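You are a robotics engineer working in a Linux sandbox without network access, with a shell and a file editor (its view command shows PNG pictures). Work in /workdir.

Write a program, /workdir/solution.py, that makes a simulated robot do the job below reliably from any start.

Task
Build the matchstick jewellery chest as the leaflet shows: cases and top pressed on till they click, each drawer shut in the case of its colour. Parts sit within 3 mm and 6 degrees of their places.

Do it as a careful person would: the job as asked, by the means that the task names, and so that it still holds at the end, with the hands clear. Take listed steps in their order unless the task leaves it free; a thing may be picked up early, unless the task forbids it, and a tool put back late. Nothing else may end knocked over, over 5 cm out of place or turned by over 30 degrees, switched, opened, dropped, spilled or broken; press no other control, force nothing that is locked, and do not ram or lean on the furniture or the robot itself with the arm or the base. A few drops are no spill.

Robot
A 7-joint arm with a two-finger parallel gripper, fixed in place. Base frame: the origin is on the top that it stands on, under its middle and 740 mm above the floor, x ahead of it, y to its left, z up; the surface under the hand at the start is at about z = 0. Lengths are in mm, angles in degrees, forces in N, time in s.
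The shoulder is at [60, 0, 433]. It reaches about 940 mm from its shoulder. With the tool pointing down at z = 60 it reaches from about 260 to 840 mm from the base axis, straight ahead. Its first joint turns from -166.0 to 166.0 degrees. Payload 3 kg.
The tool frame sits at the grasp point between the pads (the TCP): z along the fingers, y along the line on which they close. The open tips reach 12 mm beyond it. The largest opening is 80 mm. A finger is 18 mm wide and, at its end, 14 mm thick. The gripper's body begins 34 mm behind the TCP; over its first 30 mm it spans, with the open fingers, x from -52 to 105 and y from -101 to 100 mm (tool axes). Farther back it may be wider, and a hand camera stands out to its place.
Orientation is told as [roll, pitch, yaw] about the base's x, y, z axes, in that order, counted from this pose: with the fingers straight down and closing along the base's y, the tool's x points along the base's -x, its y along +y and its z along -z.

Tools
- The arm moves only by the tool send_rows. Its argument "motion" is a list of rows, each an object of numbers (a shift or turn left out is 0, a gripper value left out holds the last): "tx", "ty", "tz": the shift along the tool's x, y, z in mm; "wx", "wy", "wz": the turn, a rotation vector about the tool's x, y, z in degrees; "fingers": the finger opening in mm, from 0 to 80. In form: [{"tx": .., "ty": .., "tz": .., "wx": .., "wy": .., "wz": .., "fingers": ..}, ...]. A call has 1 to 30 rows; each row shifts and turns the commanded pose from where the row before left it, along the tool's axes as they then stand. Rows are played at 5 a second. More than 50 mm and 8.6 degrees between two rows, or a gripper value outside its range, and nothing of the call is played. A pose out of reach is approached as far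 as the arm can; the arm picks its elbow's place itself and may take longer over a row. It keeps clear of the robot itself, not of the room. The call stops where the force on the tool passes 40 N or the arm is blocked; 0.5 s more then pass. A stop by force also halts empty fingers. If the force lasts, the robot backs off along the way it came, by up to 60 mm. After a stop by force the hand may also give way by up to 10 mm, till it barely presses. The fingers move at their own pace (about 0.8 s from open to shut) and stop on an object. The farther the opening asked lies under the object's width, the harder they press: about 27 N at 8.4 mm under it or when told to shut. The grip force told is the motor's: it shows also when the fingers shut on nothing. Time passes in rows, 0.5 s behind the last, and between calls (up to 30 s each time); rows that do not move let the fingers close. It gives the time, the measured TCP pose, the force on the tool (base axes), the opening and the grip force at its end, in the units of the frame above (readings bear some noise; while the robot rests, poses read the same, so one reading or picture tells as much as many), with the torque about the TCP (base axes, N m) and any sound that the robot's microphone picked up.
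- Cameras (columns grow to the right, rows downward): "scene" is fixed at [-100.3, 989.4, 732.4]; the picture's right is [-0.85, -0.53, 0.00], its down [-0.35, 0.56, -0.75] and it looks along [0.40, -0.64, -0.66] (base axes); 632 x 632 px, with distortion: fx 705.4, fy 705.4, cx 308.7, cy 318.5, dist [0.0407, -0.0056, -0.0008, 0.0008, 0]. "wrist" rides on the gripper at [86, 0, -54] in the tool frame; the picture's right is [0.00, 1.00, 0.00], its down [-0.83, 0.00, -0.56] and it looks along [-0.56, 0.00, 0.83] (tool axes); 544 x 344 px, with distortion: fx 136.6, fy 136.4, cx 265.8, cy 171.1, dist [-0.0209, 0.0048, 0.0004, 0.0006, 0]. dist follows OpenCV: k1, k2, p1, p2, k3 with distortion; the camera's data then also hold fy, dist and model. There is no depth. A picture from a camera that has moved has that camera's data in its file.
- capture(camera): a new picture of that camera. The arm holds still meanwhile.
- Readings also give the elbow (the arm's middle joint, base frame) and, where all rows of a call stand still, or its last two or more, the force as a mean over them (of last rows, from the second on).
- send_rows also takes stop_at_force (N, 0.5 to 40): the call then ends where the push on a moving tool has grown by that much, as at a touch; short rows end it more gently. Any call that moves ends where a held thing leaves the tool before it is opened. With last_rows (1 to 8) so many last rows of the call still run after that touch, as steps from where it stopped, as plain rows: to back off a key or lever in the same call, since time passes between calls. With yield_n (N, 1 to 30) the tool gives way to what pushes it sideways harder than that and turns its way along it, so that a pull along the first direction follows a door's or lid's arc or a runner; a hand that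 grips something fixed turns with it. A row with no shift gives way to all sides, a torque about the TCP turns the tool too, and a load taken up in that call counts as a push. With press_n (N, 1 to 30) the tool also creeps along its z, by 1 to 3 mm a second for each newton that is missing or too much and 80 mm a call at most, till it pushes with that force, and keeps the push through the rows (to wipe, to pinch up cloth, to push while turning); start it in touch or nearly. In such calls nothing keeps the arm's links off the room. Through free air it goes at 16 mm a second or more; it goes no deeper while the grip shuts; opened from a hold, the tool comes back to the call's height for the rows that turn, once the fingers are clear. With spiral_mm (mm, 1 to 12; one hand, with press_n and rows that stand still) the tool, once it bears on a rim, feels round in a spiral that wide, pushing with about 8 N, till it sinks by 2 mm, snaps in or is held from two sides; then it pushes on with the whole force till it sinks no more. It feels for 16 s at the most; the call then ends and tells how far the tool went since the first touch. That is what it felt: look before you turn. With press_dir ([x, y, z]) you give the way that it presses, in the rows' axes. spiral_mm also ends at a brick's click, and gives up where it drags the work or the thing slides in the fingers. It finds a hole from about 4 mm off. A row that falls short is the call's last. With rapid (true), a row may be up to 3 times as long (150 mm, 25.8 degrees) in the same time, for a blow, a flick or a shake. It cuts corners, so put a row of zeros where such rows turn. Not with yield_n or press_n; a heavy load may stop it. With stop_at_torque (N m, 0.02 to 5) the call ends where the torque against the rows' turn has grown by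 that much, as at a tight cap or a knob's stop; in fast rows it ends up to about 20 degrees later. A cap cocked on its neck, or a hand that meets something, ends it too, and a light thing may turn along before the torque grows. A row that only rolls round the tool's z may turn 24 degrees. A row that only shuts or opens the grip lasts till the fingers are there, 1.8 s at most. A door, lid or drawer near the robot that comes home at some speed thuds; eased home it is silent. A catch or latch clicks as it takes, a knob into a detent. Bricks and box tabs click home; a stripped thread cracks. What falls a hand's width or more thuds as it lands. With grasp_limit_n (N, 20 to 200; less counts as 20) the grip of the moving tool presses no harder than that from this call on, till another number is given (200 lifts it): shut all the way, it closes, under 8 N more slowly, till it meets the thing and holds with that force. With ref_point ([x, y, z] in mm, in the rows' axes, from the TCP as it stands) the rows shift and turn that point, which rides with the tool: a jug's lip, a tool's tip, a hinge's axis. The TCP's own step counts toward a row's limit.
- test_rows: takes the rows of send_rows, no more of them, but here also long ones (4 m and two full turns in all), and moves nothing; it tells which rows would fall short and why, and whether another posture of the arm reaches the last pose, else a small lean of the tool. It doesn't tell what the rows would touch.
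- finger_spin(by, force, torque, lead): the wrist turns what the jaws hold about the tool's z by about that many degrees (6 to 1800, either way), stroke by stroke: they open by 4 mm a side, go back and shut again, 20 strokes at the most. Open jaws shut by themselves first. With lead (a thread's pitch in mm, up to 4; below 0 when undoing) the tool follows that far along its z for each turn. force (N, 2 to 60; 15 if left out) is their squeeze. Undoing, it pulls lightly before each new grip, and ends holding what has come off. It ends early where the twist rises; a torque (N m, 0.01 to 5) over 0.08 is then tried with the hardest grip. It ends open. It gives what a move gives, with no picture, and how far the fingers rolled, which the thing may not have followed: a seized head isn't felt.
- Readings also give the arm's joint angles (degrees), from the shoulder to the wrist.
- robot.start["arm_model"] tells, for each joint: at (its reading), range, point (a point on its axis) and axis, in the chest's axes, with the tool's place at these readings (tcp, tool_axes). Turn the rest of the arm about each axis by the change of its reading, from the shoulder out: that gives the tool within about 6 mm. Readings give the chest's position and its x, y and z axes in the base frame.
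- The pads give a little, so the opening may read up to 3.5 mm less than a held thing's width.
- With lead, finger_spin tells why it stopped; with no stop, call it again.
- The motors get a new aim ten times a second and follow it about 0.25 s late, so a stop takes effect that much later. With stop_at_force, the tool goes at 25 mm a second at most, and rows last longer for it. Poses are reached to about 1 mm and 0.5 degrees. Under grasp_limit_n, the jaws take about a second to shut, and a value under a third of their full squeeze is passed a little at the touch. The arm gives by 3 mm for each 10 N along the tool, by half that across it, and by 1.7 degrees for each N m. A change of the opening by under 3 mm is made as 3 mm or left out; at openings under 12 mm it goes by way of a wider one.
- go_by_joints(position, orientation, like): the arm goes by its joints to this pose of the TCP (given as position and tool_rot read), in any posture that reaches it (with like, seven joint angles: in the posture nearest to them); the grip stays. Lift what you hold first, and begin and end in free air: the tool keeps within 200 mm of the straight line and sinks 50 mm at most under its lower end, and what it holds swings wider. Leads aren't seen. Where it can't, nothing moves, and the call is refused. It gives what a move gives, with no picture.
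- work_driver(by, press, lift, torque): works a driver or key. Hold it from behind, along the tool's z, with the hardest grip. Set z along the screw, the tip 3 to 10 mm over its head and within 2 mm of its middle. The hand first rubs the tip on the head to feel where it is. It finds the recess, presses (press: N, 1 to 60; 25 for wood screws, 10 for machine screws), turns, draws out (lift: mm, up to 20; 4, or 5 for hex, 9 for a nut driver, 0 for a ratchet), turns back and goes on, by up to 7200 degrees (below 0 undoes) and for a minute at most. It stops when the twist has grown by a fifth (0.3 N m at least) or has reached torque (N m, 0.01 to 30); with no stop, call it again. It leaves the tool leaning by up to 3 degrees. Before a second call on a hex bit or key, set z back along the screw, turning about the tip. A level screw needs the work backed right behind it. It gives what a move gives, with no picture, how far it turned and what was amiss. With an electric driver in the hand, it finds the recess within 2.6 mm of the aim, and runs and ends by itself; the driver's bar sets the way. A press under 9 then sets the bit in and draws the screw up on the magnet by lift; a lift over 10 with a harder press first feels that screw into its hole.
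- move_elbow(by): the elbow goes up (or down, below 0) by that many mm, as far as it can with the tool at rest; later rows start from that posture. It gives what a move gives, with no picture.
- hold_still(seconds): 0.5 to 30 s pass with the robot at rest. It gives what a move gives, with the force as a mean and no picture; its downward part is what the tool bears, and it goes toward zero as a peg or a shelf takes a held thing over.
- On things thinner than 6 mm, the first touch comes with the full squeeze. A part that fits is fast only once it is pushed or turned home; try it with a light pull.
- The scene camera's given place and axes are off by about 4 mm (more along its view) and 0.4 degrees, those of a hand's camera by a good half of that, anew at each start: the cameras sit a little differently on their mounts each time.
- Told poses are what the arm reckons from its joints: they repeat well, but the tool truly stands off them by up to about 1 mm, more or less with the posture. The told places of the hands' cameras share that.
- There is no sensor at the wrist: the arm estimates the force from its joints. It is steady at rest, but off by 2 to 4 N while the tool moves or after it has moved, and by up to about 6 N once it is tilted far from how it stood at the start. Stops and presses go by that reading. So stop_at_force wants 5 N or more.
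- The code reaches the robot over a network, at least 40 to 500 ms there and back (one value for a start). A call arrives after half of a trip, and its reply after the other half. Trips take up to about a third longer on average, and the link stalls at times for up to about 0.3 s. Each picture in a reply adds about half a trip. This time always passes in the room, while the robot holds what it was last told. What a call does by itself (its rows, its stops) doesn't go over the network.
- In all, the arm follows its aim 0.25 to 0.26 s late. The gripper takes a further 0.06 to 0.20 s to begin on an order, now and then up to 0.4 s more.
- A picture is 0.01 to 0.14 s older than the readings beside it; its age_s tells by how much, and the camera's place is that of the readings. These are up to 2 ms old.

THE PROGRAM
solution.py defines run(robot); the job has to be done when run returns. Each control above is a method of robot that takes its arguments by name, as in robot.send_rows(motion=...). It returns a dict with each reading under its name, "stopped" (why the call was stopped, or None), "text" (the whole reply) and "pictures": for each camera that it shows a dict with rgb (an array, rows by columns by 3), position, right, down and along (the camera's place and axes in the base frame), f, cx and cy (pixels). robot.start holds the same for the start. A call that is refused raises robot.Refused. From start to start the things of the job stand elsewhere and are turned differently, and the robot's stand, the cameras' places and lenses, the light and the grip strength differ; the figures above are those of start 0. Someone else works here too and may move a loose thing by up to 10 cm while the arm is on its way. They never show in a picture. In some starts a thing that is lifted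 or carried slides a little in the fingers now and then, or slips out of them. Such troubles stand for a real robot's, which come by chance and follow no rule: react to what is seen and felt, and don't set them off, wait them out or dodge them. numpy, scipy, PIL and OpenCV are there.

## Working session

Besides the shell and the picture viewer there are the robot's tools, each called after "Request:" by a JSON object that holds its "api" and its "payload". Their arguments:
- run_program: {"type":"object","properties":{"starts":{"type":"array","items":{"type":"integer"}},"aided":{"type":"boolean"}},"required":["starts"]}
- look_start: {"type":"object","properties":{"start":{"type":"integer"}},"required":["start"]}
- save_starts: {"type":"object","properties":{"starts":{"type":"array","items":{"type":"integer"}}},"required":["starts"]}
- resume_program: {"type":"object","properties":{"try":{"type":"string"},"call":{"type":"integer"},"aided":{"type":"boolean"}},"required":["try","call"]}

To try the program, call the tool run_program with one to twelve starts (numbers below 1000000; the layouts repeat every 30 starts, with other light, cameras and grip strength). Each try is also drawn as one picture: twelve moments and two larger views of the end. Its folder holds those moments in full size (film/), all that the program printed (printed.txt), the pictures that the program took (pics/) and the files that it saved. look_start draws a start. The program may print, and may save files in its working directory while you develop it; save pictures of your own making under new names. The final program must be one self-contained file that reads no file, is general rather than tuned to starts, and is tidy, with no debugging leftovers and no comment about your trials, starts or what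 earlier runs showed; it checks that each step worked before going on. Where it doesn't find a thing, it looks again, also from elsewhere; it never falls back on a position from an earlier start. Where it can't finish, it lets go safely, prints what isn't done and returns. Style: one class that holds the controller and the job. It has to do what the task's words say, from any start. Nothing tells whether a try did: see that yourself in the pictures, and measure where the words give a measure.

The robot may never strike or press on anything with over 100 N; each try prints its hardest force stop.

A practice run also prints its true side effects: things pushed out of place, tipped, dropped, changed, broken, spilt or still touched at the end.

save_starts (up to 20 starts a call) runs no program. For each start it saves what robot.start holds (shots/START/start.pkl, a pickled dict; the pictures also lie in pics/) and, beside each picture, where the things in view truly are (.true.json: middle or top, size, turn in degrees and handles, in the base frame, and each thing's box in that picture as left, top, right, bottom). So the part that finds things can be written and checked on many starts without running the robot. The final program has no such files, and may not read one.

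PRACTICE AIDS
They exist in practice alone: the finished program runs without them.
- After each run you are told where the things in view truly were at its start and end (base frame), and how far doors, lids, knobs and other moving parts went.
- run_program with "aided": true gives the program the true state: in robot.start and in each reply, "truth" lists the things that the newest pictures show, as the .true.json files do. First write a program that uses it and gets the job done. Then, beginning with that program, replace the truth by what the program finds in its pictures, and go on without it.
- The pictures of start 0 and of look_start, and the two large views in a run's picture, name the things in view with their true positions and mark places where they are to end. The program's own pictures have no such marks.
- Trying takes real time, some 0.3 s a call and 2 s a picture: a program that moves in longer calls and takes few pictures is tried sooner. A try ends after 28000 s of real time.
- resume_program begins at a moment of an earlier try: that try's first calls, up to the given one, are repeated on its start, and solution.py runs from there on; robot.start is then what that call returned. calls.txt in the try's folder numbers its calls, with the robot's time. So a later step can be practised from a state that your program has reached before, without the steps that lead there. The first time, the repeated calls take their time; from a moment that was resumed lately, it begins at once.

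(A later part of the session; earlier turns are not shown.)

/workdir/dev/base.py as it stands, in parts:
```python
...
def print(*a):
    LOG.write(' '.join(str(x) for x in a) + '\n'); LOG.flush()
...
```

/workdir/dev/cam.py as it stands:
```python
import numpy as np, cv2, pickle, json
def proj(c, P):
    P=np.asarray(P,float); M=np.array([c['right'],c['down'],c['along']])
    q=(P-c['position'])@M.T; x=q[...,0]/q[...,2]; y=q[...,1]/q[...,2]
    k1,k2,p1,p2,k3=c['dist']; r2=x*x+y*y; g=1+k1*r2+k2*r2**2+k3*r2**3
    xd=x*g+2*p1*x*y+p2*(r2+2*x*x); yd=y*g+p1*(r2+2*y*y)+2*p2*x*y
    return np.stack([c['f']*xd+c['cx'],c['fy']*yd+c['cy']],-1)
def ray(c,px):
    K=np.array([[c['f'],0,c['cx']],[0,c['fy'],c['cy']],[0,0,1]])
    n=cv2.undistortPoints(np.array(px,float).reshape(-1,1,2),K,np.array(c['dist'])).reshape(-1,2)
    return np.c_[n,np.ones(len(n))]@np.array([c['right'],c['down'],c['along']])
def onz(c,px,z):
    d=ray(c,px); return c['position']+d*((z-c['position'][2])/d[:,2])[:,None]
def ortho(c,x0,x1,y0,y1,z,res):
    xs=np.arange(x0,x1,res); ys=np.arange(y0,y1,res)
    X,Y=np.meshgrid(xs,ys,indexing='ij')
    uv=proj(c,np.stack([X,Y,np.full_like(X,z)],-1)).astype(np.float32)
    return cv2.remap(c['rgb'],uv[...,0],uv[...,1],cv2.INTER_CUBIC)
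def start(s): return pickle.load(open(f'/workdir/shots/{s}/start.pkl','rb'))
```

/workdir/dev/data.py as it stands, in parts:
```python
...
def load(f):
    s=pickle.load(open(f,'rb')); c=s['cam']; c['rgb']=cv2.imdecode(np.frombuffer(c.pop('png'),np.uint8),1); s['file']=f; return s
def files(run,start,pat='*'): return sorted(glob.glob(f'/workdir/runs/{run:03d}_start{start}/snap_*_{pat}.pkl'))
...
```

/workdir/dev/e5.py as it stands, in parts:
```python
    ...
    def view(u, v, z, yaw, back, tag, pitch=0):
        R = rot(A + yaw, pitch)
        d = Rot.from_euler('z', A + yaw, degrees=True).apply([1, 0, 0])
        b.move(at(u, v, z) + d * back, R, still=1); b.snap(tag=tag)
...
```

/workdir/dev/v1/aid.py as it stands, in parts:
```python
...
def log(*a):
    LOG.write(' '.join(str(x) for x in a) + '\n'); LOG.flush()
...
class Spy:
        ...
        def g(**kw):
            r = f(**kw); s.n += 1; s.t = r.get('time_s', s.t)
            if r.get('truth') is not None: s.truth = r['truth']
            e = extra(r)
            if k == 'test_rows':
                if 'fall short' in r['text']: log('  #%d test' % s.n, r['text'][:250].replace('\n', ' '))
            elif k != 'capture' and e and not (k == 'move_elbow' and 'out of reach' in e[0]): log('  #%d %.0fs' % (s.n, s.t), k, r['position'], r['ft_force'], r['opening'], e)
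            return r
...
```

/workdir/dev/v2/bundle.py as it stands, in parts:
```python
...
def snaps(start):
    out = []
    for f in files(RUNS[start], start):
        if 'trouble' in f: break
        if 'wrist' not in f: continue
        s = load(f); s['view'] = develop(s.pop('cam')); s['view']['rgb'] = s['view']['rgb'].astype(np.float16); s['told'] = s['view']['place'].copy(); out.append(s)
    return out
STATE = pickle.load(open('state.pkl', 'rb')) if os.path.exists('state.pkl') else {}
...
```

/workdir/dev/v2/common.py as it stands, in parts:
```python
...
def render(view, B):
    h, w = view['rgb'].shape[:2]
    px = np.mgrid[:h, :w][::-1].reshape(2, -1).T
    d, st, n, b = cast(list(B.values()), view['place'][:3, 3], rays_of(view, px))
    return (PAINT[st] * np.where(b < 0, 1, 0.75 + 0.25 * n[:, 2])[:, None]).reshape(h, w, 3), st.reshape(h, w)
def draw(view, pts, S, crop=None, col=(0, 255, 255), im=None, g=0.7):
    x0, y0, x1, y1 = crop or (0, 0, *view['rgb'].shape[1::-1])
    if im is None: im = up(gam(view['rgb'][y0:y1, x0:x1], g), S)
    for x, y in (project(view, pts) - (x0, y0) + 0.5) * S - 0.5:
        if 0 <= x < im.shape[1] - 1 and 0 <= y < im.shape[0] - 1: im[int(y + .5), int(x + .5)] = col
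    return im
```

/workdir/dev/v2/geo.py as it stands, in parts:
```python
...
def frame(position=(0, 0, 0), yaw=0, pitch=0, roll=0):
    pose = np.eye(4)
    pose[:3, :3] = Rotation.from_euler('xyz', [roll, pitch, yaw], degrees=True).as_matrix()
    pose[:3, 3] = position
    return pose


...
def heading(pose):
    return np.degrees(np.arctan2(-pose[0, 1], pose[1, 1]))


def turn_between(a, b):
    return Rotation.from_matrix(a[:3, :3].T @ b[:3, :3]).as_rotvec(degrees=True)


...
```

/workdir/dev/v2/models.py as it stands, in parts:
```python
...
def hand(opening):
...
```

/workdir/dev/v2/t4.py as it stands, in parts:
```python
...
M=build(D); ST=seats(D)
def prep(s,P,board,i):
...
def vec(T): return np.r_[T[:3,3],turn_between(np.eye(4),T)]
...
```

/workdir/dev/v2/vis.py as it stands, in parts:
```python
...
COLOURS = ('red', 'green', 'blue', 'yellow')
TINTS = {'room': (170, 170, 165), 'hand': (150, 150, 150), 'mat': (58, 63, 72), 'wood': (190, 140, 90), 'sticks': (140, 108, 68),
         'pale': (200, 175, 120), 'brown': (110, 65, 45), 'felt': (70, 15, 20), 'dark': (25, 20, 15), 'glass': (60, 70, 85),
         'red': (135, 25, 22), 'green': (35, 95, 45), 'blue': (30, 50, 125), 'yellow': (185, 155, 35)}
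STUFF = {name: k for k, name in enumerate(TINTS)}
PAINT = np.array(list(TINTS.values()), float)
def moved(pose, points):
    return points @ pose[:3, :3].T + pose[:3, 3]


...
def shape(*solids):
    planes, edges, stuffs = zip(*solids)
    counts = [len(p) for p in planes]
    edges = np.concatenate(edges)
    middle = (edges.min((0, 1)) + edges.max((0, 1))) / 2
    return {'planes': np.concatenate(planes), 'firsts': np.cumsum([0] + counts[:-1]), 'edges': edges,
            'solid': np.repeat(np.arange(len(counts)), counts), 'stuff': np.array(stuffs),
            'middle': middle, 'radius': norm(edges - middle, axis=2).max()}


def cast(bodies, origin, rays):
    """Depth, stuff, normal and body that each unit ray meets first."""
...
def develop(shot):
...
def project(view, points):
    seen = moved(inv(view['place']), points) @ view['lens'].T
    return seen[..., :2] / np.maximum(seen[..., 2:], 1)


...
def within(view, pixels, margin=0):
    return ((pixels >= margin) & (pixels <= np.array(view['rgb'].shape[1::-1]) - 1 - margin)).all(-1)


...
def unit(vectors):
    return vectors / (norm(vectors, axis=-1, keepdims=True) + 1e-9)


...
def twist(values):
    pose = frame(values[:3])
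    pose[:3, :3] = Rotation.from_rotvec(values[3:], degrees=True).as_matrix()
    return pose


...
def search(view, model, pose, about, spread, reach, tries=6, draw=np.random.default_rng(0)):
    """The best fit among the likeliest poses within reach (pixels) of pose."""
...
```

```bash
cd /workdir/dev/v2; cat > t5.py <<'E'
from t4 import *
rng=np.random.default_rng(1); stats={}
for st in map(int,sys.argv[1].split(',')):
    S=snaps(st); P=STATE[st]
    for i,s in enumerate(S):
        if not s['held'] or not s['tag'].startswith('chest'): continue
        v,B=prep(s,P,S[0]['foot'],i); n=s['held']; m,p=B.pop(n); v['others']=list(B.values())
        about=p.copy(); about[:3,:3]=frame(yaw=heading(s['pose']))[:3,:3]; about[:3,3]=s['pose'][:3,3]
        sp=np.array((6,1,6,.3,9,.3))
        f=search(v,m,p,about,sp,14); d0=vec(inv(about)@f['pose']@inv(p)@about)
        if norm(d0[[0,2]])>3.2 or abs(d0[4])>2.5: print(st,i,n,'ref',d0,'%.2f'%f['support'])
        for k in range(2):
            q=about@twist(rng.uniform(-1,1,6)*(10,.5,6,0,15,0))@inv(about)@f['pose']
            t=time.time(); g=search(v,m,q,about,sp,int(sys.argv[2]),int(sys.argv[3])); t=time.time()-t
            e=moved(g['pose'],np.zeros(3))-moved(f['pose'],np.zeros(3)); a=norm(turn_between(g['pose'],f['pose']))
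            stats.setdefault(n.split()[-1],[]).append((norm(e),a,g['score']-f['score'],t))
for k,a in stats.items():
    a=np.array(a); bad=(a[:,0]>1.2)|(a[:,1]>2); print(k,len(a),'bad',bad.sum(),'of which better score',(bad&(a[:,2]>-0.3)).sum(),'med',np.median(a,0))
E
export OMP_NUM_THREADS=1 OPENBLAS_NUM_THREADS=1; time python t5.py 6,11,0,1,10 20 8
```

```text
6 73 left cone ref [ 1.21 -0.81  1.5  -0.01  3.84  0.  ] 0.56
6 78 right cone ref [ 0.09  0.39  1.58  0.    3.81 -0.  ] 0.60
6 79 right cone ref [ 3.29 -0.19 -0.31  0.    0.69 -0.  ] 0.62
11 54 blue drawer ref [3.79 0.   0.12 0.02 0.3  0.12] 0.64
11 74 left cone ref [-1.83 -0.98  2.16 -0.    4.16  0.  ] 0.43
0 17 blue case ref [-6.59  1.76 -4.56 -0.15 12.97  0.04] 0.22
1 70 left cone ref [ 5.01 -1.47 -1.83 -0.01  2.59  0.  ] 0.55
1 76 right cone ref [-0.64 -0.36  1.48  0.01  3.05 -0.  ] 0.42
10 73 left cone ref [-3.43 -0.03  3.62 -0.02  3.63  0.  ] 0.50
10 78 right cone ref [ 1.51  1.31  0.9  -0.03  5.12 -0.  ] 0.41
10 79 right cone ref [ 5.15  1.37 -1.94  0.01 -0.69 -0.  ] 0.47
case 80 bad 7 of which better score 1 med [0.08 0.11 0.03 0.21]
top 20 bad 1 of which better score 0 med [0.1  0.09 0.24 0.24]
drawer 102 bad 0 of which better score 0 med [0.1  0.21 0.07 0.25]
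mirror 16 bad 11 of which better score 7 med [2.86 1.08 0.08 0.15]
cone 32 bad 29 of which better score 25 med [1.64 7.   0.01 0.11]
real	1m18.619s
user	1m18.811s
sys	0m0.596s
```

```bash
cd /workdir; grep -h -E "SLID|DROP|MOVED" runs/016_*/log.txt runs/017_*/log.txt | cut -c1-200 | awk '!s[$2$3$4$5$6]++' | head -70
```

```text
  MOVED blue case by [51.  9.  0.] turn -2 tilt 0 now at [  1. 169.   0.] t 28.8
  MOVED right cone by [ 0.  55.   0.5] turn 0 tilt 0 now at [ 138.  -250.     0.5] t 238.5
  SLID red drawer [-1.9 -0.2 -0.3] turn 0 tilt 0 t 269.5
  SLID yellow drawer [ 0.1  0.1 -8.6] turn 0 tilt 7 t 440.1
  SLID blue case [ -0.4   0.  -12. ] turn 1 tilt 0 t 138.2
  SLID red drawer [ 2.  -0.   0.3] turn -0 tilt 0 t 343.0
   DROP after 5s, 90 mm; hand [-98.1  75.4  66.3] lies (array([-88., 112.,   9.]), 'yaw', np.float64(357.0), 'tilt', 0, [27.0, 46.0])
  MOVED yellow drawer by [-94.   28.   -0.5] turn -0 tilt 0 now at [ -46.  -117.    -0.5] t 591.5
  SLID yellow drawer [ 0.6  0.3 -0.1] turn -0 tilt 3 t 622.6
  SLID mirror [-0.5 -0.8 -3. ] turn -0 tilt 0 t 708.3
  MOVED blue drawer by [-11.  -63.5  -0.5] turn 4 tilt 0 now at [ -63.  -308.5   -0.5] t 381.3
  SLID blue drawer [-1.8 -0.4 -0. ] turn -0 tilt 0 t 427.7
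  SLID green drawer [-0.4  0.2 -3. ] turn -0 tilt 4 t 285.1
   DROP after 6s, 101 mm; hand [-44.  100.3 102. ] lies (array([-46., 133.,  17.]), 'yaw', np.float64(0.0), 'tilt', 0, [27.0, 61.0])
  SLID yellow drawer [-0.8  0.9  0.2] turn 0 tilt 3 t 518.3
  SLID blue drawer [ 0.8 -0.5  1.3] turn -1 tilt 6 t 460.8
  SLID green drawer [-0.6  0.8 -2.4] turn -0 tilt 2 t 312.2
   DROP after 8s, 324 mm; hand [110.8  19.6 107.5] lies (array([ 96., -22.,   9.]), 'yaw', np.float64(0.0), 'tilt', 0, [27.0, 46.0])
  SLID left cone [-1.7  0.5  0. ] turn -45 tilt 1 t 623.9
  SLID top [ 0.   0.4 -3.9] turn 0 tilt 0 t 187.7
  SLID green drawer [-1.5 -0.8  4.9] turn -0 tilt 17 t 318.0
  SLID yellow drawer [-0.4  0.5 -6.1] turn -0 tilt 5 t 449.1
   DROP after 6s, 206 mm; hand [  84.6 -126.   173.6] lies (array([  41.7, -123.7,    7. ]), 'yaw', np.float64(16.000000000000007), 'tilt', 104, [18.0, 49.0])
  SLID right cone [-0.1 -0.2 -0.6] turn -21 tilt 9 t 594.6
  SLID right cone [-0.2  0.1 -0.7] turn -21 tilt 9 t 601.7
  MOVED blue case by [-36. -50.  -0.] turn -5 tilt 0 now at [-86. 110.  -0.] t 26.0
```

```bash
cd /workdir/dev/v2; cat > t6.py <<'E'
from t4 import *
names=list(TINTS); A={}
def feat(x):
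    l=np.log(x+8); return np.stack([l.mean(-1),l[...,0]-l[...,1],l[...,2]-l[...,1]],-1)
for st in (0,1,5,6,8,9,10,11,12,15):
    S=snaps(st); P=STATE[st]; mats=[]
    for i in [0,1,3]+[i for i,s in enumerate(S) if s['tag'].startswith('hover')][::3]:
        s=S[i]; v,B=prep(s,P,S[0]['foot'],i)
        for n,p in s['loose'].items():
            k=(n,tuple(p[:2,3].round())); B[n]=(M[n],p@twist(P[k]))
        r,lab=render(v,B); F=feat(v['rgb']); ref=np.median(F[lab==2],0); mats.append(ref)
        for k in range(2,len(names)):
            m=cv2.erode((lab==k).astype(np.uint8),np.ones((2,2)))>0
            x=F[m]-ref
            if len(x)>5: A.setdefault(names[k],[]).append(x[np.random.randint(len(x),size=min(len(x),150))])
    print(st,'mat',np.mean(mats,0),np.std(mats,0))
for k,a in A.items():
    a=np.concatenate(a); q=np.percentile(a,[16,50,84],axis=0); print('%-7s'%k,q[1],(q[2]-q[0])/2, 'corr',np.corrcoef(a.T)[[0,0,1],[1,2,2]])
E
export OMP_NUM_THREADS=1 OPENBLAS_NUM_THREADS=1; time python t6.py
```

```text
0 mat [ 3.95 -0.05  0.02] [0.2 0.  0. ]
1 mat [ 4.13 -0.02  0.02] [0.13 0.02 0.03]
5 mat [ 3.95 -0.08  0.07] [0.18 0.   0.  ]
6 mat [ 3.97 -0.05  0.06] [0.16 0.01 0.02]
8 mat [ 4.04 -0.06  0.07] [0.17 0.01 0.01]
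9 mat [ 4.21 -0.06  0.05] [0.08 0.01 0.01]
10 mat [ 3.9  -0.03 -0.01] [0.33 0.01 0.01]
11 mat [ 3.86 -0.06  0.09] [0.18 0.01 0.01]
12 mat [ 4.01 -0.02  0.03] [0.22 0.   0.  ]
15 mat [ 3.53  0.04 -0.05] [0.14 0.02 0.02]
mat     [ 0. -0.  0.] [0.37 0.03 0.03] corr [-0.12  0.07 -0.54]
wood    [ 0.58  0.4  -0.56] [0.54 0.09 0.11] corr [-0.53  0.15 -0.6 ]
sticks  [ 0.14  0.33 -0.52] [0.36 0.06 0.11] corr [-0.34  0.04 -0.39]
pale    [-0.28  0.34 -0.51] [0.81 0.14 0.2 ] corr [-0.58  0.09 -0.44]
brown   [-0.07  0.49 -0.48] [0.49 0.09 0.12] corr [-0.64  0.41 -0.36]
felt    [-1.17  0.89 -0.08] [0.39 0.48 0.12] corr [ 0.17 -0.16  0.16]
dark    [-0.94  0.34 -0.5 ] [0.84 0.18 0.34] corr [ 0.16 -0.39 -0.24]
glass   [-0.31  0.    0.01] [0.36 0.21 0.24] corr [ 0.04 -0.19 -0.85]
red     [-0.5   1.21 -0.4 ] [0.53 0.47 0.25] corr [-0.57  0.13  0.  ]
green   [-0.3  -0.54 -0.86] [0.65 0.43 0.34] corr [0.48 0.63 0.58]
blue    [-0.26 -0.25  0.72] [0.61 0.33 0.37] corr [ 0.29 -0.55 -0.71]
yellow  [ 0.46  0.3  -1.14] [0.48 0.07 0.42] corr [-0.56  0.1  -0.51]
real	0m20.911s
user	0m19.170s
sys	0m3.079s
```

```bash
cd /workdir/dev/v2; python - <<'E'
s=open('vis.py').read()
a=s.index('TINTS = {'); b=s.index('STUFF = ')
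s=s[:a]+'''TINTS = {'room': (170, 170, 170), 'hand': (150, 150, 150), 'mat': (55, 58, 62), 'glass': (45, 47, 50),
         'wood': (179, 122, 66), 'sticks': (114, 80, 44), 'pale': (175, 132, 78), 'brown': (95, 55, 31), 'dark': (28, 19, 11),
         'felt': (60, 15, 12), 'red': (120, 25, 16), 'green': (30, 70, 24), 'blue': (24, 36, 95), 'yellow': (160, 122, 25)}
'''+s[b:]
s+='''

def chroma(rgb):
    logs = np.log(rgb + 8)
    return logs[..., 0] - logs[..., 1] + 1j * (logs[..., 2] - logs[..., 1])


def likeness(rgb):
    """How much each pixel looks like each stuff, from 0 to 1."""
    rgb = cv2.GaussianBlur(rgb, (0, 0), 0.6)
    colour = chroma(rgb)
    plain = colour[np.abs(colour) < 0.25]
    colour = colour - np.median(plain.real) - 1j * np.median(plain.imag)
    grey = np.exp(-0.5 * (np.abs(colour) / 0.16) ** 2)
    maps = []
    for name, tint in zip(TINTS, chroma(PAINT)):
        width = {'green': 0.5, 'blue': 0.6, 'red': 0.33, 'felt': 0.4, 'yellow': 0.17}.get(name, 0.24)
        hue = np.exp(-0.5 * (np.angle(colour * np.conj(tint)) / width) ** 2)
        maps.append(grey if abs(tint) < 0.2 else hue * (1 - grey))
    bright = rgb.mean(2) / np.percentile(rgb, 90)
    maps[STUFF['mat']] = grey * np.clip(4.5 - 8 * bright, 0, 1)
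    maps[STUFF['dark']] = np.maximum(maps[STUFF['dark']], np.clip(2 - 14 * bright, 0, 1))
    return np.array(maps, np.float32)


def sprite(model, way):
    """Points on and around a body as seen from a direction, with their stuffs and weights."""
    if way not in model.setdefault('sprites', {}):
        toward = unit(np.array(way, float))
        side = unit(np.cross(toward, (0.01, 0.02, 1)))
        axes = np.array([side, np.cross(toward, side)])
        flat = (model['edges'][:, 0] - model['middle']) @ axes.T
        grid = np.mgrid[-1:1:60j, -1:1:60j].reshape(2, -1).T * (np.abs(flat).max(0) * 1.25 + 5)
        origin = model['middle'] + 8 * model['radius'] * toward
        rays = unit(model['middle'] + grid @ axes - origin)
        depth, stuff, _, body = cast([(model, np.eye(4))], origin, rays)
        points = origin + rays * np.where(body < 0, 8 * model['radius'], depth)[:, None]
        gap = cKDTree(grid[body == 0]).query(grid)[0]
        stuff[(body < 0) & ((gap < 2) | (gap > 7))] = -1
        chosen, weights = [], []
        for kind in np.unique(stuff[stuff >= 0]):
            members = np.flatnonzero(stuff == kind)
            count = int(np.sqrt(len(members)) * 1.6)
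            chosen += list(np.random.default_rng(0).permutation(members)[:count])
        model['sprites'][way] = points[chosen], stuff[chosen]
    return model['sprites'][way]


def resemblance(view, model, poses):
    ways = np.einsum('ni,nij->nj', view['place'][:3, 3] - poses[:, :3, 3] - poses[:, :3, :3] @ model['middle'], poses[:, :3, :3])
    ways = np.rint(4 * unit(ways)).astype(int)
    codes = ways @ (100, 10, 1)
    cameras = (view['lens'] @ inv(view['place'])[:3] @ poses).astype(np.float32)
    scores = np.zeros(len(poses))
    height, width = view['rgb'].shape[:2]
    for code in np.unique(codes):
        group = np.flatnonzero(codes == code)
        points, stuff = sprite(model, tuple(ways[group[0]]))
        x, y, z = np.moveaxis(cameras[group] @ np.c_[points, np.ones(len(points))].T.astype(np.float32), 1, 0)
        z = np.maximum(z, 1)
        x, y = np.clip(x / z + 0.5, 0, width - 1).astype(int), np.clip(y / z + 0.5, 0, height - 1).astype(int)
        scores[group] = view['likeness'][stuff, y, x].mean(1)
    return scores


def hunt(view, model, seeds, jitter, count=4, draw=np.random.default_rng(0)):
    """The poses, slid and turned on the level from the seeds, at which the picture looks most like the body."""
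    scores = resemblance(view, model, seeds)
    best = []
    while len(best) < 3 * count and scores.max() > 0:
        best.append(seeds[scores.argmax()])
        scores[(norm(seeds[:, :3, 3] - best[-1][:3, 3], axis=1) < 4 * jitter[0]) & ((seeds[:, :3, :3] * best[-1][:3, :3]).sum((1, 2)) > 2.6)] = 0
    best = np.array(best)
    for share in (1, 0.6, 0.3):
        changes = draw.normal(0, share, (60, 3)) * (jitter[0], jitter[0], jitter[1])
        changes[0] = 0
        trials = np.repeat(best[:, None], 60, 1)
        trials[..., :3, :3] = Rotation.from_euler('z', changes[:, 2:], degrees=True).as_matrix() @ trials[..., :3, :3]
        trials[..., :2, 3] += changes[:, :2]
        scores = resemblance(view, model, trials.reshape(-1, 4, 4)).reshape(len(best), 60)
        best = trials[np.arange(len(best)), scores.argmax(1)]
    order = np.argsort(-scores.max(1))[:count]
    return list(zip(scores.max(1)[order], best[order]))


def spread_over(places, rests, turn):
    """Every resting pose at every place and every heading."""
    turned_rests = np.array([frame(yaw=yaw) @ rest for rest in rests for yaw in range(0, 360, turn)])
    poses = np.repeat(turned_rests[None], len(places), 0)
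    poses[..., :3, 3] += places[:, None]
    return poses.reshape(-1, 4, 4)


def joined(*bodies):
    solids = []
    for model, pose in bodies:
        for planes, edges, stuff in model['solids']:
            normals = planes[:, :3] @ pose[:3, :3].T
            solids.append((np.c_[normals, planes[:, 3] + normals @ pose[:3, 3]], moved(pose, edges), stuff))
    return shape(*solids)
'''
s=s.replace("'middle': middle,","'solids': solids, 'middle': middle,")
open('vis.py','w').write(s)
E
cat > t7.py <<'E'
from t4 import *
from cam import start
I=np.eye(4); whole=joined((M['board'],I),(M['cleats'],I),(M['foot'],I))
for st in range(30):
    s=start(st); v=develop(s['pictures']['scene']); v['hand']=v['place']; v['others']=[]
    T={t['name']:t for t in json.load(open(f'/workdir/shots/{st}/pics/000_scene.true.json'))['things']}['little mirror']
    true=frame((*T['centre'][:2],27),T['yaw']+90)@frame((-142,0,0))
    t=time.time(); v['likeness']=likeness(v['rgb']); t1=time.time()-t
    g=np.mgrid[-300:900:20,-900:900:20,27:28].reshape(3,-1).T; px=project(v,g); g=g[within(v,px)&(norm(g,axis=1)<900)]
    r=hunt(v,whole,spread_over(g,[I],10),(10,4))
    f=[search(v,whole,p,p,(8,8,.1,.1,.1,2),12) for sc,p in r[:1]][0]
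    print(st,'%.1f %.1f'%(t1,time.time()-t),[(round(sc,2),vec(inv(true)@p)[[0,1,5]].round().tolist()) for sc,p in r[:3]],vec(inv(true)@f['pose'])[[0,1,5]],'%.2f'%f['support'])
E
export OMP_NUM_THREADS=1 OPENBLAS_NUM_THREADS=1; time python t7.py | sed 's/np.float64//g'
```

```text
0 0.1 1.4 [((0.68), [-2.0, 12.0, 0.0]), ((0.67), [-0.0, 24.0, -0.0]), ((0.6), [56.0, -6.0, -180.0])] [ 0.31  0.56 -0.12] 0.56
1 0.1 0.7 [((0.65), [-5.0, 4.0, 0.0]), ((0.62), [-6.0, -18.0, -159.0]), ((0.59), [-20.0, -12.0, -153.0])] [-5.27  0.42 -0.35] 0.60
2 0.1 0.7 [((0.69), [-0.0, -4.0, 0.0]), ((0.65), [1.0, 21.0, 1.0]), ((0.65), [-9.0, -5.0, -14.0])] [ 1.45 -4.84 -0.11] 0.64
3 0.1 0.7 [((0.72), [15.0, 2.0, 1.0]), ((0.67), [51.0, 7.0, 173.0]), ((0.65), [16.0, -4.0, 179.0])] [16.9   1.58  0.3 ] 0.52
4 0.1 0.7 [((0.74), [10.0, -2.0, -0.0]), ((0.61), [59.0, -1.0, -179.0]), ((0.6), [-206.0, -484.0, 126.0])] [ 8.88 -1.11  0.43] 0.65
5 0.1 0.7 [((0.68), [3.0, 8.0, 3.0]), ((0.6), [57.0, 11.0, 179.0]), ((0.6), [-2.0, 50.0, -0.0])] [-1.18  8.7  -0.01] 0.63
6 0.1 0.7 [((0.64), [1.0, -6.0, 1.0]), ((0.59), [8.0, -11.0, -158.0]), ((0.54), [336.0, 40.0, 101.0])] [ 1.51 -4.98  0.16] 0.56
7 0.1 0.7 [((0.65), [-7.0, 6.0, -13.0]), ((0.65), [8.0, -9.0, -158.0]), ((0.65), [-1.0, 9.0, -155.0])] [ 5.29  5.01 -9.29] 0.11
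8 0.1 0.7 [((0.69), [1.0, 6.0, -2.0]), ((0.64), [10.0, 14.0, 7.0]), ((0.64), [12.0, 1.0, 172.0])] [5.13 6.35 0.44] 0.54
9 0.1 0.7 [((0.7), [-4.0, 8.0, 0.0]), ((0.64), [-8.0, 7.0, -171.0]), ((0.63), [-1.0, 14.0, -162.0])] [-3.4   7.98  0.25] 0.72
10 0.1 0.7 [((0.62), [-3.0, 8.0, -8.0]), ((0.61), [-11.0, 6.0, -9.0]), ((0.6), [-1.0, 4.0, -162.0])] [-5.61 10.11 -1.83] 0.29
11 0.1 0.7 [((0.72), [-8.0, -9.0, 0.0]), ((0.62), [-531.0, -444.0, 179.0]), ((0.62), [-596.0, -393.0, -5.0])] [-10.48  -9.06  -0.25] 0.62
12 0.1 0.6 [((0.67), [-4.0, 4.0, -12.0]), ((0.66), [4.0, 27.0, 0.0]), ((0.64), [-9.0, -0.0, -18.0])] [ 4.43 -1.1  -6.37] 0.12
13 0.1 0.7 [((0.72), [-10.0, -2.0, -0.0]), ((0.67), [-6.0, 6.0, -164.0]), ((0.66), [-8.0, 3.0, -163.0])] [-9.12 -1.04 -0.21] 0.71
14 0.1 0.6 [((0.65), [-5.0, 2.0, -12.0]), ((0.64), [4.0, 6.0, -161.0]), ((0.63), [-4.0, 13.0, -13.0])] [ 5.76 -1.95 -9.  ] 0.12
15 0.1 0.7 [((0.68), [6.0, -7.0, -0.0]), ((0.6), [6.0, -17.0, 164.0]), ((0.6), [33.0, 12.0, -16.0])] [  8.6  -10.58   0.01] 0.45
16 0.1 0.6 [((0.68), [-7.0, -5.0, 0.0]), ((0.66), [-7.0, 5.0, -0.0]), ((0.6), [21.0, -9.0, 11.0])] [-6.9  -6.11 -0.41] 0.65
17 0.1 0.7 [((0.71), [-3.0, -6.0, -0.0]), ((0.66), [-2.0, 1.0, -163.0]), ((0.61), [12.0, 7.0, -15.0])] [-3.48 -5.2  -0.16] 0.65
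18 0.1 0.8 [((0.6), [3.0, 3.0, -1.0]), ((0.51), [8.0, -1.0, 172.0]), ((0.51), [204.0, -1225.0, 56.0])] [1.06 2.72 0.01] 0.50
19 0.1 0.8 [((0.72), [-5.0, 4.0, -0.0]), ((0.62), [-7.0, -5.0, 170.0]), ((0.59), [53.0, 6.0, -179.0])] [-3.65  3.91  0.34] 0.68
20 0.1 0.7 [((0.69), [-13.0, 4.0, 0.0]), ((0.59), [-14.0, 4.0, 170.0]), ((0.57), [-12.0, -52.0, -0.0])] [-12.72   7.92  -0.22] 0.69
21 0.1 0.7 [((0.72), [2.0, 1.0, -0.0]), ((0.68), [3.0, 27.0, 0.0]), ((0.66), [-0.0, 7.0, 162.0])] [4.32 0.14 0.6 ] 0.64
22 0.1 0.7 [((0.68), [-9.0, -5.0, 1.0]), ((0.6), [-7.0, -6.0, -176.0]), ((0.59), [-367.0, -381.0, 80.0])] [-8.74 -3.77 -0.34] 0.67
23 0.1 0.7 [((0.63), [-2.0, 5.0, -168.0]), ((0.61), [2.0, 0.0, -20.0]), ((0.59), [-3.0, -17.0, -174.0])] [  -1.06    4.62 -165.2 ] 0.09
24 0.1 0.8 [((0.63), [5.0, 12.0, -162.0]), ((0.6), [14.0, 12.0, -164.0]), ((0.6), [9.0, 13.0, -163.0])] [   6.18    8.47 -165.69] 0.09
25 0.1 0.8 [((0.72), [-11.0, -1.0, -13.0]), ((0.64), [-7.0, 3.0, 162.0]), ((0.63), [-10.0, -7.0, -156.0])] [-5.46 -1.32 -7.11] 0.11
26 0.1 0.7 [((0.69), [6.0, 4.0, -163.0]), ((0.68), [4.0, 4.0, -162.0]), ((0.65), [2.0, -0.0, -6.0])] [   7.93   -2.46 -165.32] 0.10
27 0.1 0.8 [((0.73), [5.0, -1.0, 0.0]), ((0.67), [7.0, 6.0, -162.0]), ((0.67), [5.0, 5.0, -162.0])] [ 3.8  -0.41  0.37] 0.65
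28 0.1 0.8 [((0.67), [-6.0, 11.0, -1.0]), ((0.58), [63.0, -1206.0, 129.0]), ((0.58), [53.0, 5.0, 179.0])] [-5.31  3.81 -0.27] 0.60
29 0.1 0.8 [((0.6), [-24.0, -4.0, -21.0]), ((0.59), [-7.0, 1.0, 161.0]), ((0.58), [5.0, -5.0, -41.0])] [ -9.81  -4.76 -21.71] 0.09
real	0m22.370s
user	0m21.877s
sys	0m0.646s
```

```bash
cd /workdir/dev/v2; cat > t7.py <<'E'
from t4 import *
from cam import start
I=np.eye(4); whole=joined((M['board'],I),(M['cleats'],I),(M['foot'],I)); nest=joined((M['cleats'],I),(M['foot'],I))
def colourful(v,places,size):
    c=cv2.blur(1-v['likeness'][0],(size,size)); px=project(v,places); ok=within(v,px); x,y=px[ok].astype(int).T
    return places[ok][c[y,x]>0.3]
for st in range(30):
    s=start(st); v=develop(s['pictures']['scene']); v['hand']=v['place']; v['others']=[]
    T={t['name']:t for t in json.load(open(f'/workdir/shots/{st}/pics/000_scene.true.json'))['things']}['little mirror']
    true=frame((*T['centre'][:2],27),T['yaw']+90)@frame((-142,0,0))
    t=time.time(); v['likeness']=likeness(v['rgb']); t1=time.time()-t
    g=np.mgrid[-300:900:10,-900:900:10,27:28].reshape(3,-1).T; g=colourful(v,g[norm(g,axis=1)<900],15)
    r=hunt(v,nest,spread_over(g,[I],15),(5,6),6)
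    fs=[]
    for sc,p in r:
        p=search(v,nest,p,p,(4,4,.1,.1,.1,5),7,2)['pose']
        for yaw in (0,90,180,270): q=p@frame(yaw=yaw); fs.append(search(v,whole,q,q,(4,4,.1,.1,.1,1.5),10,2))
    fs.sort(key=lambda f:-f['score']); f=fs[0]
    wrong=max([h['support'] for h in fs if norm(vec(inv(true)@h['pose'])[[5]])>3])
    print(st,len(g),'%.1f'%(time.time()-t),[(round(float(sc),2),int(norm((p-true)[:2,3]))) for sc,p in r[:4]],vec(inv(true)@f['pose'])[[0,1,5]],'%.2f wrong %.2f'%(f['support'],wrong))
E
export OMP_NUM_THREADS=1 OPENBLAS_NUM_THREADS=1; time python t7.py
```

```text
0 4189 5.5 [(0.83, 1), (0.83, 1), (0.82, 2), (0.76, 7)] [ 0.31  0.56 -0.12] 0.56 wrong 0.30
1 4210 4.9 [(0.78, 5), (0.76, 6), (0.74, 10), (0.73, 3)] [-5.28  0.41 -0.35] 0.60 wrong 0.29
2 3096 5.0 [(0.79, 6), (0.78, 6), (0.77, 7), (0.72, 9)] [ 1.44 -4.83 -0.11] 0.64 wrong 0.30
3 4652 3.6 [(0.81, 15), (0.8, 18), (0.78, 18), (0.77, 19)] [16.9   1.57  0.29] 0.52 wrong 0.28
4 3604 4.7 [(0.84, 9), (0.84, 10), (0.75, 10), (0.72, 14)] [ 8.88 -1.11  0.43] 0.65 wrong 0.29
5 4531 4.6 [(0.82, 7), (0.82, 9), (0.79, 7), (0.75, 11)] [-1.19  8.69 -0.01] 0.63 wrong 0.31
6 5313 4.1 [(0.78, 6), (0.76, 7), (0.74, 8), (0.7, 4)] [ 1.5  -4.96  0.16] 0.56 wrong 0.32
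7 4096 4.6 [(0.79, 6), (0.75, 6), (0.73, 18), (0.73, 12)] [5.12 6.91 0.29] 0.64 wrong 0.30
8 3537 4.6 [(0.79, 7), (0.78, 6), (0.72, 12), (0.71, 13)] [5.15 6.37 0.44] 0.54 wrong 0.30
9 1854 4.7 [(0.79, 7), (0.78, 7), (0.75, 5), (0.71, 8)] [-3.4   7.98  0.25] 0.72 wrong 0.37
10 4867 5.0 [(0.86, 12), (0.86, 12), (0.85, 12), (0.85, 12)] [-8.23  8.68 -0.04] 0.56 wrong 0.30
11 3741 3.8 [(0.77, 14), (0.76, 9), (0.76, 15), (0.75, 9)] [-10.48  -9.07  -0.26] 0.62 wrong 0.28
12 2327 4.6 [(0.73, 12), (0.73, 8), (0.73, 12), (0.72, 8)] [ 5.31 -1.27  0.12] 0.61 wrong 0.27
13 3907 4.6 [(0.8, 10), (0.79, 9), (0.78, 8), (0.72, 14)] [-9.1  -1.05 -0.21] 0.71 wrong 0.32
14 3742 4.7 [(0.75, 5), (0.74, 5), (0.74, 2), (0.7, 7)] [ 5.98 -0.23  0.1 ] 0.64 wrong 0.30
15 4623 4.4 [(0.75, 16), (0.74, 15), (0.73, 16), (0.72, 14)] [  8.6  -10.59   0.01] 0.46 wrong 0.23
16 3969 4.9 [(0.87, 9), (0.85, 10), (0.84, 8), (0.79, 12)] [-6.9  -6.11 -0.41] 0.65 wrong 0.33
17 4561 4.6 [(0.79, 7), (0.79, 7), (0.75, 6), (0.74, 8)] [-3.48 -5.2  -0.16] 0.65 wrong 0.30
18 5158 4.8 [(0.76, 2), (0.75, 2), (0.67, 3), (0.66, 6)] [1.09 2.72 0.01] 0.50 wrong 0.30
19 4704 4.6 [(0.82, 4), (0.81, 5), (0.76, 3), (0.71, 2)] [-3.65  3.91  0.34] 0.68 wrong 0.35
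20 5027 4.2 [(0.74, 13), (0.73, 16), (0.72, 17), (0.71, 24)] [-12.72   7.93  -0.22] 0.69 wrong 0.34
21 3824 4.6 [(0.81, 5), (0.79, 3), (0.79, 9), (0.75, 6)] [4.33 0.15 0.6 ] 0.64 wrong 0.30
22 4563 4.6 [(0.85, 8), (0.84, 8), (0.82, 8), (0.74, 5)] [-8.74 -3.77 -0.34] 0.67 wrong 0.28
23 3795 4.5 [(0.78, 5), (0.75, 4), (0.72, 2), (0.72, 4)] [-3.93  3.22 -0.09] 0.67 wrong 0.32
24 4402 5.5 [(0.77, 7), (0.77, 7), (0.69, 14), (0.68, 6)] [2.6  7.48 0.49] 0.62 wrong 0.33
25 4020 5.0 [(0.76, 2), (0.74, 6), (0.74, 1), (0.74, 7)] [-2.81 -1.23  0.37] 0.56 wrong 0.30
26 2375 4.7 [(0.79, 5), (0.79, 3), (0.77, 4), (0.73, 7)] [ 2.56 -3.11  0.29] 0.72 wrong 0.32
27 3992 4.8 [(0.76, 3), (0.75, 3), (0.74, 2), (0.74, 3)] [ 3.81 -0.4   0.37] 0.65 wrong 0.30
28 3836 4.6 [(0.83, 5), (0.8, 4), (0.72, 5), (0.72, 11)] [-5.3   3.82 -0.27] 0.61 wrong 0.31
29 3350 4.4 [(0.77, 8), (0.74, 8), (0.7, 6), (0.7, 7)] [-7.95 -3.57 -0.37] 0.51 wrong 0.28
real	2m19.736s
user	2m20.038s
sys	0m0.962s
```

```bash
cd /workdir/dev/v2; cat > t8.py <<'E'
from t4 import *
from cam import start
I=np.eye(4); whole=joined((M['board'],I),(M['cleats'],I),(M['foot'],I)); M['mirror']=joined((M['mirror'],I),(M['holder'],I))
def covered(v,bodies):
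    mask=np.zeros(v['rgb'].shape[:2],np.uint8)
    for m,p in bodies:
        for _,e,_ in m['solids']:
            cv2.fillConvexPoly(mask,cv2.convexHull(np.clip(project(v,moved(p,e[:,0])),-3000,3000).round().astype(np.int32)),1)
    return mask>0
def colourful(v,places,size):
    c=cv2.blur((1-v['likeness'][0])*v['open'],(size,size)); px=project(v,places); ok=within(v,px); x,y=px[ok].astype(int).T
    return places[ok][c[y,x]>0.2]
for st in sorted(RUNS):
  s=load(files(RUNS[st],st)[0]); out=[]
  for camname in sys.argv[1].split(','):
    if camname=='w': v=develop(s['cam']); v['hand']=s['pose']; v['others']=[(hand(s['opening']),s['pose'])]
    else: v=develop(start(st)['pictures']['scene']); v['hand']=v['place']; v['others']=[]
    t=time.time(); p=s['foot']@frame((8,-6,0),.4)
    f=search(v,whole,p,p,(10,10,3,.3,.3,1),12); board=f['pose']; line='%d %s %s %.2f:'%(st,camname,vec(inv(s['foot'])@board)[:3].round(),f['support'])
    raw=likeness(v['rgb']); known=v['others']+[(M['foot'],board),(M['cleats'],board)]
    for n in [c+' case' for c in COLOURS]+['top']+[c+' drawer' for c in COLOURS]+['mirror','left cone','right cone']:
        v['open']=~covered(v,known); v['likeness']=np.where(v['open'],raw,0.3); v['others']=known+[(M['board'],board)]
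        g=moved(board,np.mgrid[-115:176:6,-335:336:6,0:1].reshape(3,-1).T); up_=np.array([0,0,M[n]['middle'][2]]); g=colourful(v,g+up_,7)-up_
        r=hunt(v,M[n],spread_over(g,[board-np.pad(board[:,3:]*[[1],[1],[1],[0]],((0,0),(3,0)))],360 if 'cone' in n else 15),(3,6),4)
        fs=[search(v,M[n],p,p,(3,3,.1,.1,.1,.1 if 'cone' in n else 5),5,1) for sc,p in r]
        rs=resemblance(v,M[n],np.array([f['pose'] for f in fs])); k=np.argmax([a+f['support'] for a,f in zip(rs,fs)]); f=fs[k]
        e=min((vec(inv(inv(s['foot'])@s['loose'][m])@inv(board)@f['pose']) for m in s['loose'] if m==n or 'cone' in n and 'cone' in m),key=norm)
        known=known+[(M[n],f['pose'])]
        line+=' %.0f/%.0f'%(100*rs[k],100*f['support'])+('' if norm(e[:2])<4 and abs(e[5])<4 else '(%s %d %d %d)'%(n,*e[[0,1,5]]))
    print(line,'%.0fs'%(time.time()-t),flush=True)
E
export OMP_NUM_THREADS=1 OPENBLAS_NUM_THREADS=1; time python t8.py w,s
```

```text
0 w [-1. -3. -1.] 0.65: 85/40(red case 0 0 -89) 75/38(green case 0 0 179) 74/46(blue case 0 1 179) 82/36(yellow case 0 1 -178) 70/32 66/39(red drawer -100 99 1) 70/34(green drawer 2 -103 91) 67/32(blue drawer 102 97 -91) 57/31(yellow drawer 1 -101 -178) 65/39 76/35(left cone -1 0 6) 74/30 5s
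0 s [-2.  3.  4.] 0.64: 86/54 86/51 85/60 88/51(yellow case 0 0 179) 78/53 74/60(red drawer 1 99 -179) 79/64 74/62 66/57(yellow drawer 1 -100 -178) 67/49 82/50 79/46 2s
1 w [-1. -5.  2.] 0.71: 83/48(red case -1 0 -89) 74/55(green case 0 0 179) 74/58(blue case 0 0 179) 80/44 72/50 70/56(red drawer -97 0 -179) 74/58 66/48(blue drawer 101 96 89) 66/49(yellow drawer 0 -100 0) 69/57 87/36(left cone 0 -2 13) 84/31 3s
1 s [-7.  3.  4.] 0.67: 82/62 84/58 77/63(blue case 0 0 -179) 87/53(yellow case 0 -1 -179) 79/53 78/57 69/57 71/54 77/55 63/54 90/51 86/39(right cone -1 2 -10) 3s
2 w [-1.  0. -1.] 0.73: 86/49(red case 0 0 -90) 76/51 78/56 85/45(yellow case 0 0 178) 71/42 68/62(red drawer -100 99 0) 69/59(green drawer 1 -100 -179) 67/49(blue drawer 102 96 88) 60/45(yellow drawer 1 -100 0) 69/51 82/46(left cone 0 -1 7) 80/28(right cone 0 -1 16) 4s
2 s [ 0. -4.  2.] 0.67: 86/59 85/52 81/61 87/57(yellow case 0 0 179) 84/50 75/62 75/65 75/63 82/64 65/50 81/61 85/41 4s
3 w [-3. -3. -2.] 0.65: 87/47(red case 0 0 -90) 75/45 79/49 83/42(yellow case 0 1 -90) 70/45 71/50(red drawer -97 0 -179) 77/53 69/42(blue drawer 101 97 178) 70/43(yellow drawer 1 -101 1) 65/50 88/46(left cone 0 -2 8) 85/36 3s
3 s [11. 13. 11.] 0.68: 87/62(red case 0 0 -179) 81/57 85/62(blue case 0 0 -179) 89/59(yellow case 0 -1 179) 73/62 75/60 75/61 72/55(blue drawer 101 97 179) 64/50(yellow drawer -98 -102 88) 72/59 90/59(left cone -1 2 -5) 90/75 2s
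4 w [ 0. -1.  4.] 0.71: 86/48(red case 0 0 -179) 73/47 77/49 85/46(yellow case 0 0 -179) 73/39 68/58(red drawer -100 100 0) 70/57(green drawer 2 -100 -178) 62/43(blue drawer 101 97 88) 57/45(yellow drawer 1 -101 -178) 65/51 77/37(left cone -2 2 10) 77/43(right cone 1 -1 9) 3s
4 s [10. -2. -1.] 0.67: 91/49 84/50 84/59 92/53 84/49 77/55 77/56 77/50(blue drawer 101 99 176) 65/51(yellow drawer -99 -101 -1) 73/52 86/41(left cone 1 -1 6) 81/42(right cone 0 0 7) 3s
5 w [ 0.  1. -0.] 0.75: 87/48(red case 0 0 179) 79/58 78/55(blue case 0 0 179) 87/52(yellow case 0 0 179) 72/48 71/61(red drawer -97 0 -179) 76/63 67/52(blue drawer 102 97 89) 60/52(yellow drawer 1 -100 -179) 68/53 80/57(left cone 0 -1 8) 78/42(right cone -3 3 2) 3s
5 s [ 1.  6. -5.] 0.68: 86/57 85/54 83/61 87/54 78/51 75/59 78/58 73/60(blue drawer 101 99 179) 67/52(yellow drawer -97 -101 -177) 72/51(mirror 0 0 -179) 87/60(left cone 0 0 5) 80/52(right cone 0 0 -4) 3s
6 w [ 3. -1. -3.] 0.76: 84/51(red case 0 0 -90) 74/56 76/58 85/50(yellow case 0 0 -179) 72/50 72/64(red drawer -98 0 -179) 76/67 67/59(blue drawer 101 99 -179) 62/55(yellow drawer 1 -100 -179) 68/58 80/54(left cone 0 -1 9) 81/41(right cone 0 -1 11) 3s
6 s [-2.  4.  8.] 0.71: 85/59(red case 0 0 179) 85/55(green case 0 0 90) 86/59(blue case 0 0 -179) 87/58(yellow case 0 -1 -179) 83/56 76/61 75/60 74/58 80/59 70/54 83/53 89/53(right cone 0 1 6) 3s
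7 w [-0. -2. -4.] 0.67: 87/41(red case 0 0 -90) 76/43 78/46 85/43(yellow case 0 0 -90) 69/35 71/43(red drawer -97 -2 -178) 74/45 54/36(blue drawer 101 96 89) 48/33(yellow drawer 1 -103 1) 63/44 84/36(left cone 1 -2 8) 85/31 2s
7 s [4. 8. 3.] 0.69: 87/60 86/57 82/60(blue case 0 -1 179) 88/63(yellow case 0 -1 179) 81/42 75/58 77/58 71/57 82/59 69/51 88/50(left cone 0 0 11) 84/54(right cone 0 0 -5) 2s
8 w [-3. -1.  2.] 0.69: 87/48(red case 0 0 -90) 81/47(green case 0 0 179) 76/54 84/47(yellow case 0 0 -179) 70/41 69/59(red drawer -97 99 -179) 66/64(green drawer 0 -100 0) 68/45(blue drawer 101 96 88) 57/48(yellow drawer 1 -102 -178) 68/51 80/45(left cone 1 -2 10) 78/37(right cone 0 0 17) 3s
8 s [ 3. 10.  6.] 0.70: 90/57(red case 0 0 179) 86/55 85/62(blue case 0 0 179) 87/55(yellow case 0 0 179) 79/50 77/58 76/60 71/50(blue drawer 101 98 -175) 56/50(yellow drawer -98 -101 -177) 73/50 82/54 87/46 2s
9 w [-2.  1.  3.] 0.77: 85/52(red case 0 0 -90) 79/54(green case 0 0 179) 76/58 85/46(yellow case 0 0 -179) 74/49 68/62(red drawer -100 99 0) 68/61(green drawer 2 -100 -179) 62/55(blue drawer 101 99 -179) 63/49(yellow drawer 1 -101 -175) 74/55 77/47(left cone 0 -1 4) 76/32 3s
9 s [-4.  9.  2.] 0.73: 85/59(red case 0 0 -179) 84/57(green case 0 0 179) 83/62(blue case 0 0 179) 88/55(yellow case 0 0 -179) 79/54 79/69 77/72 75/65 82/70 70/57 82/60(left cone 0 0 -9) 87/40(right cone 0 0 -12) 4s
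10 w [ 2. -1. -4.] 0.68: 87/46(red case 0 0 -90) 78/48(green case 0 0 179) 77/55(blue case 0 0 179) 86/49(yellow case 0 0 -91) 70/39 73/53(red drawer -97 0 -179) 75/55 62/44(blue drawer 102 96 89) 60/44(yellow drawer 2 -103 -178) 67/49 87/39(left cone -1 1 12) 84/40(right cone 0 -1 8) 3s
10 s [-6.  5. -4.] 0.64: 85/46(red case 0 -1 179) 86/52(green case 0 -1 179) 84/49 88/57 87/49 66/58(red drawer -99 98 -1) 67/44(green drawer 100 -2 171) 70/53 55/50(yellow drawer 2 -102 -177) 73/44 91/47(left cone 0 0 4) 87/29(right cone 0 0 7) 3s
11 w [-4. -0. -0.] 0.64: 86/36(red case 0 0 -89) 75/37(green case 0 0 179) 73/42 82/36(yellow case 0 1 -88) 69/28 70/30(red drawer -97 -2 91) 69/37 59/33(blue drawer 102 95 87) 62/30(yellow drawer 2 -103 -176) 64/32 76/30 75/24(right cone 2 -2 23) 3s
11 s [-13.  -6.   5.] 0.65: 84/57 85/54 74/59(blue case 0 0 -179) 87/54(yellow case 0 0 -178) 75/44 72/53(red drawer 1 98 -176) 74/48 68/46(blue drawer 101 -1 179) 53/51(yellow drawer -98 -102 -178) 67/50 81/55(left cone 0 0 -4) 48/51(right cone -117 96 -17) 2s
12 w [ 0. -3. -5.] 0.66: 86/45(red case 0 0 -90) 72/52 74/50(blue case 0 0 179) 84/44(yellow case 0 0 -90) 70/39 70/51(red drawer -97 0 -179) 74/53 66/46(blue drawer 102 96 89) 59/42(yellow drawer 1 -100 -178) 67/51 76/33(left cone 2 -3 -18) 79/30(right cone 0 0 20) 3s
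12 s [ 5. -1. -0.] 0.61: 84/60 80/54 76/59 86/55(yellow case 0 0 -179) 73/38 72/56(red drawer 1 99 179) 76/58 68/52 65/57(yellow drawer 1 -100 -179) 65/45 86/52(left cone 0 0 -5) 54/31(right cone -120 101 13) 3s
15 w [ 2.  1. -4.] 0.79: 84/57(red case 0 0 179) 77/52 76/63(blue case 0 0 179) 86/54(yellow case 0 0 -179) 66/56 62/64(red drawer -97 99 -179) 62/62(green drawer 2 -100 -179) 55/52(blue drawer 101 97 178) 54/58(yellow drawer 1 -100 -178) 66/62 82/47(left cone 0 -2 7) 79/52(right cone -2 2 -4) 3s
15 s [ 5. -2. 11.] 0.61: 83/47(red case 0 0 -179) 84/46 77/53(blue case 0 0 -179) 85/51(yellow case 0 0 -179) 78/46 68/46 73/49 67/46(blue drawer 101 97 -177) 62/44(yellow drawer -97 -102 89) 67/49 81/41 77/56(right cone 0 -2 -5) 3s
real	1m23.222s
user	1m22.840s
sys	0m0.390s
```

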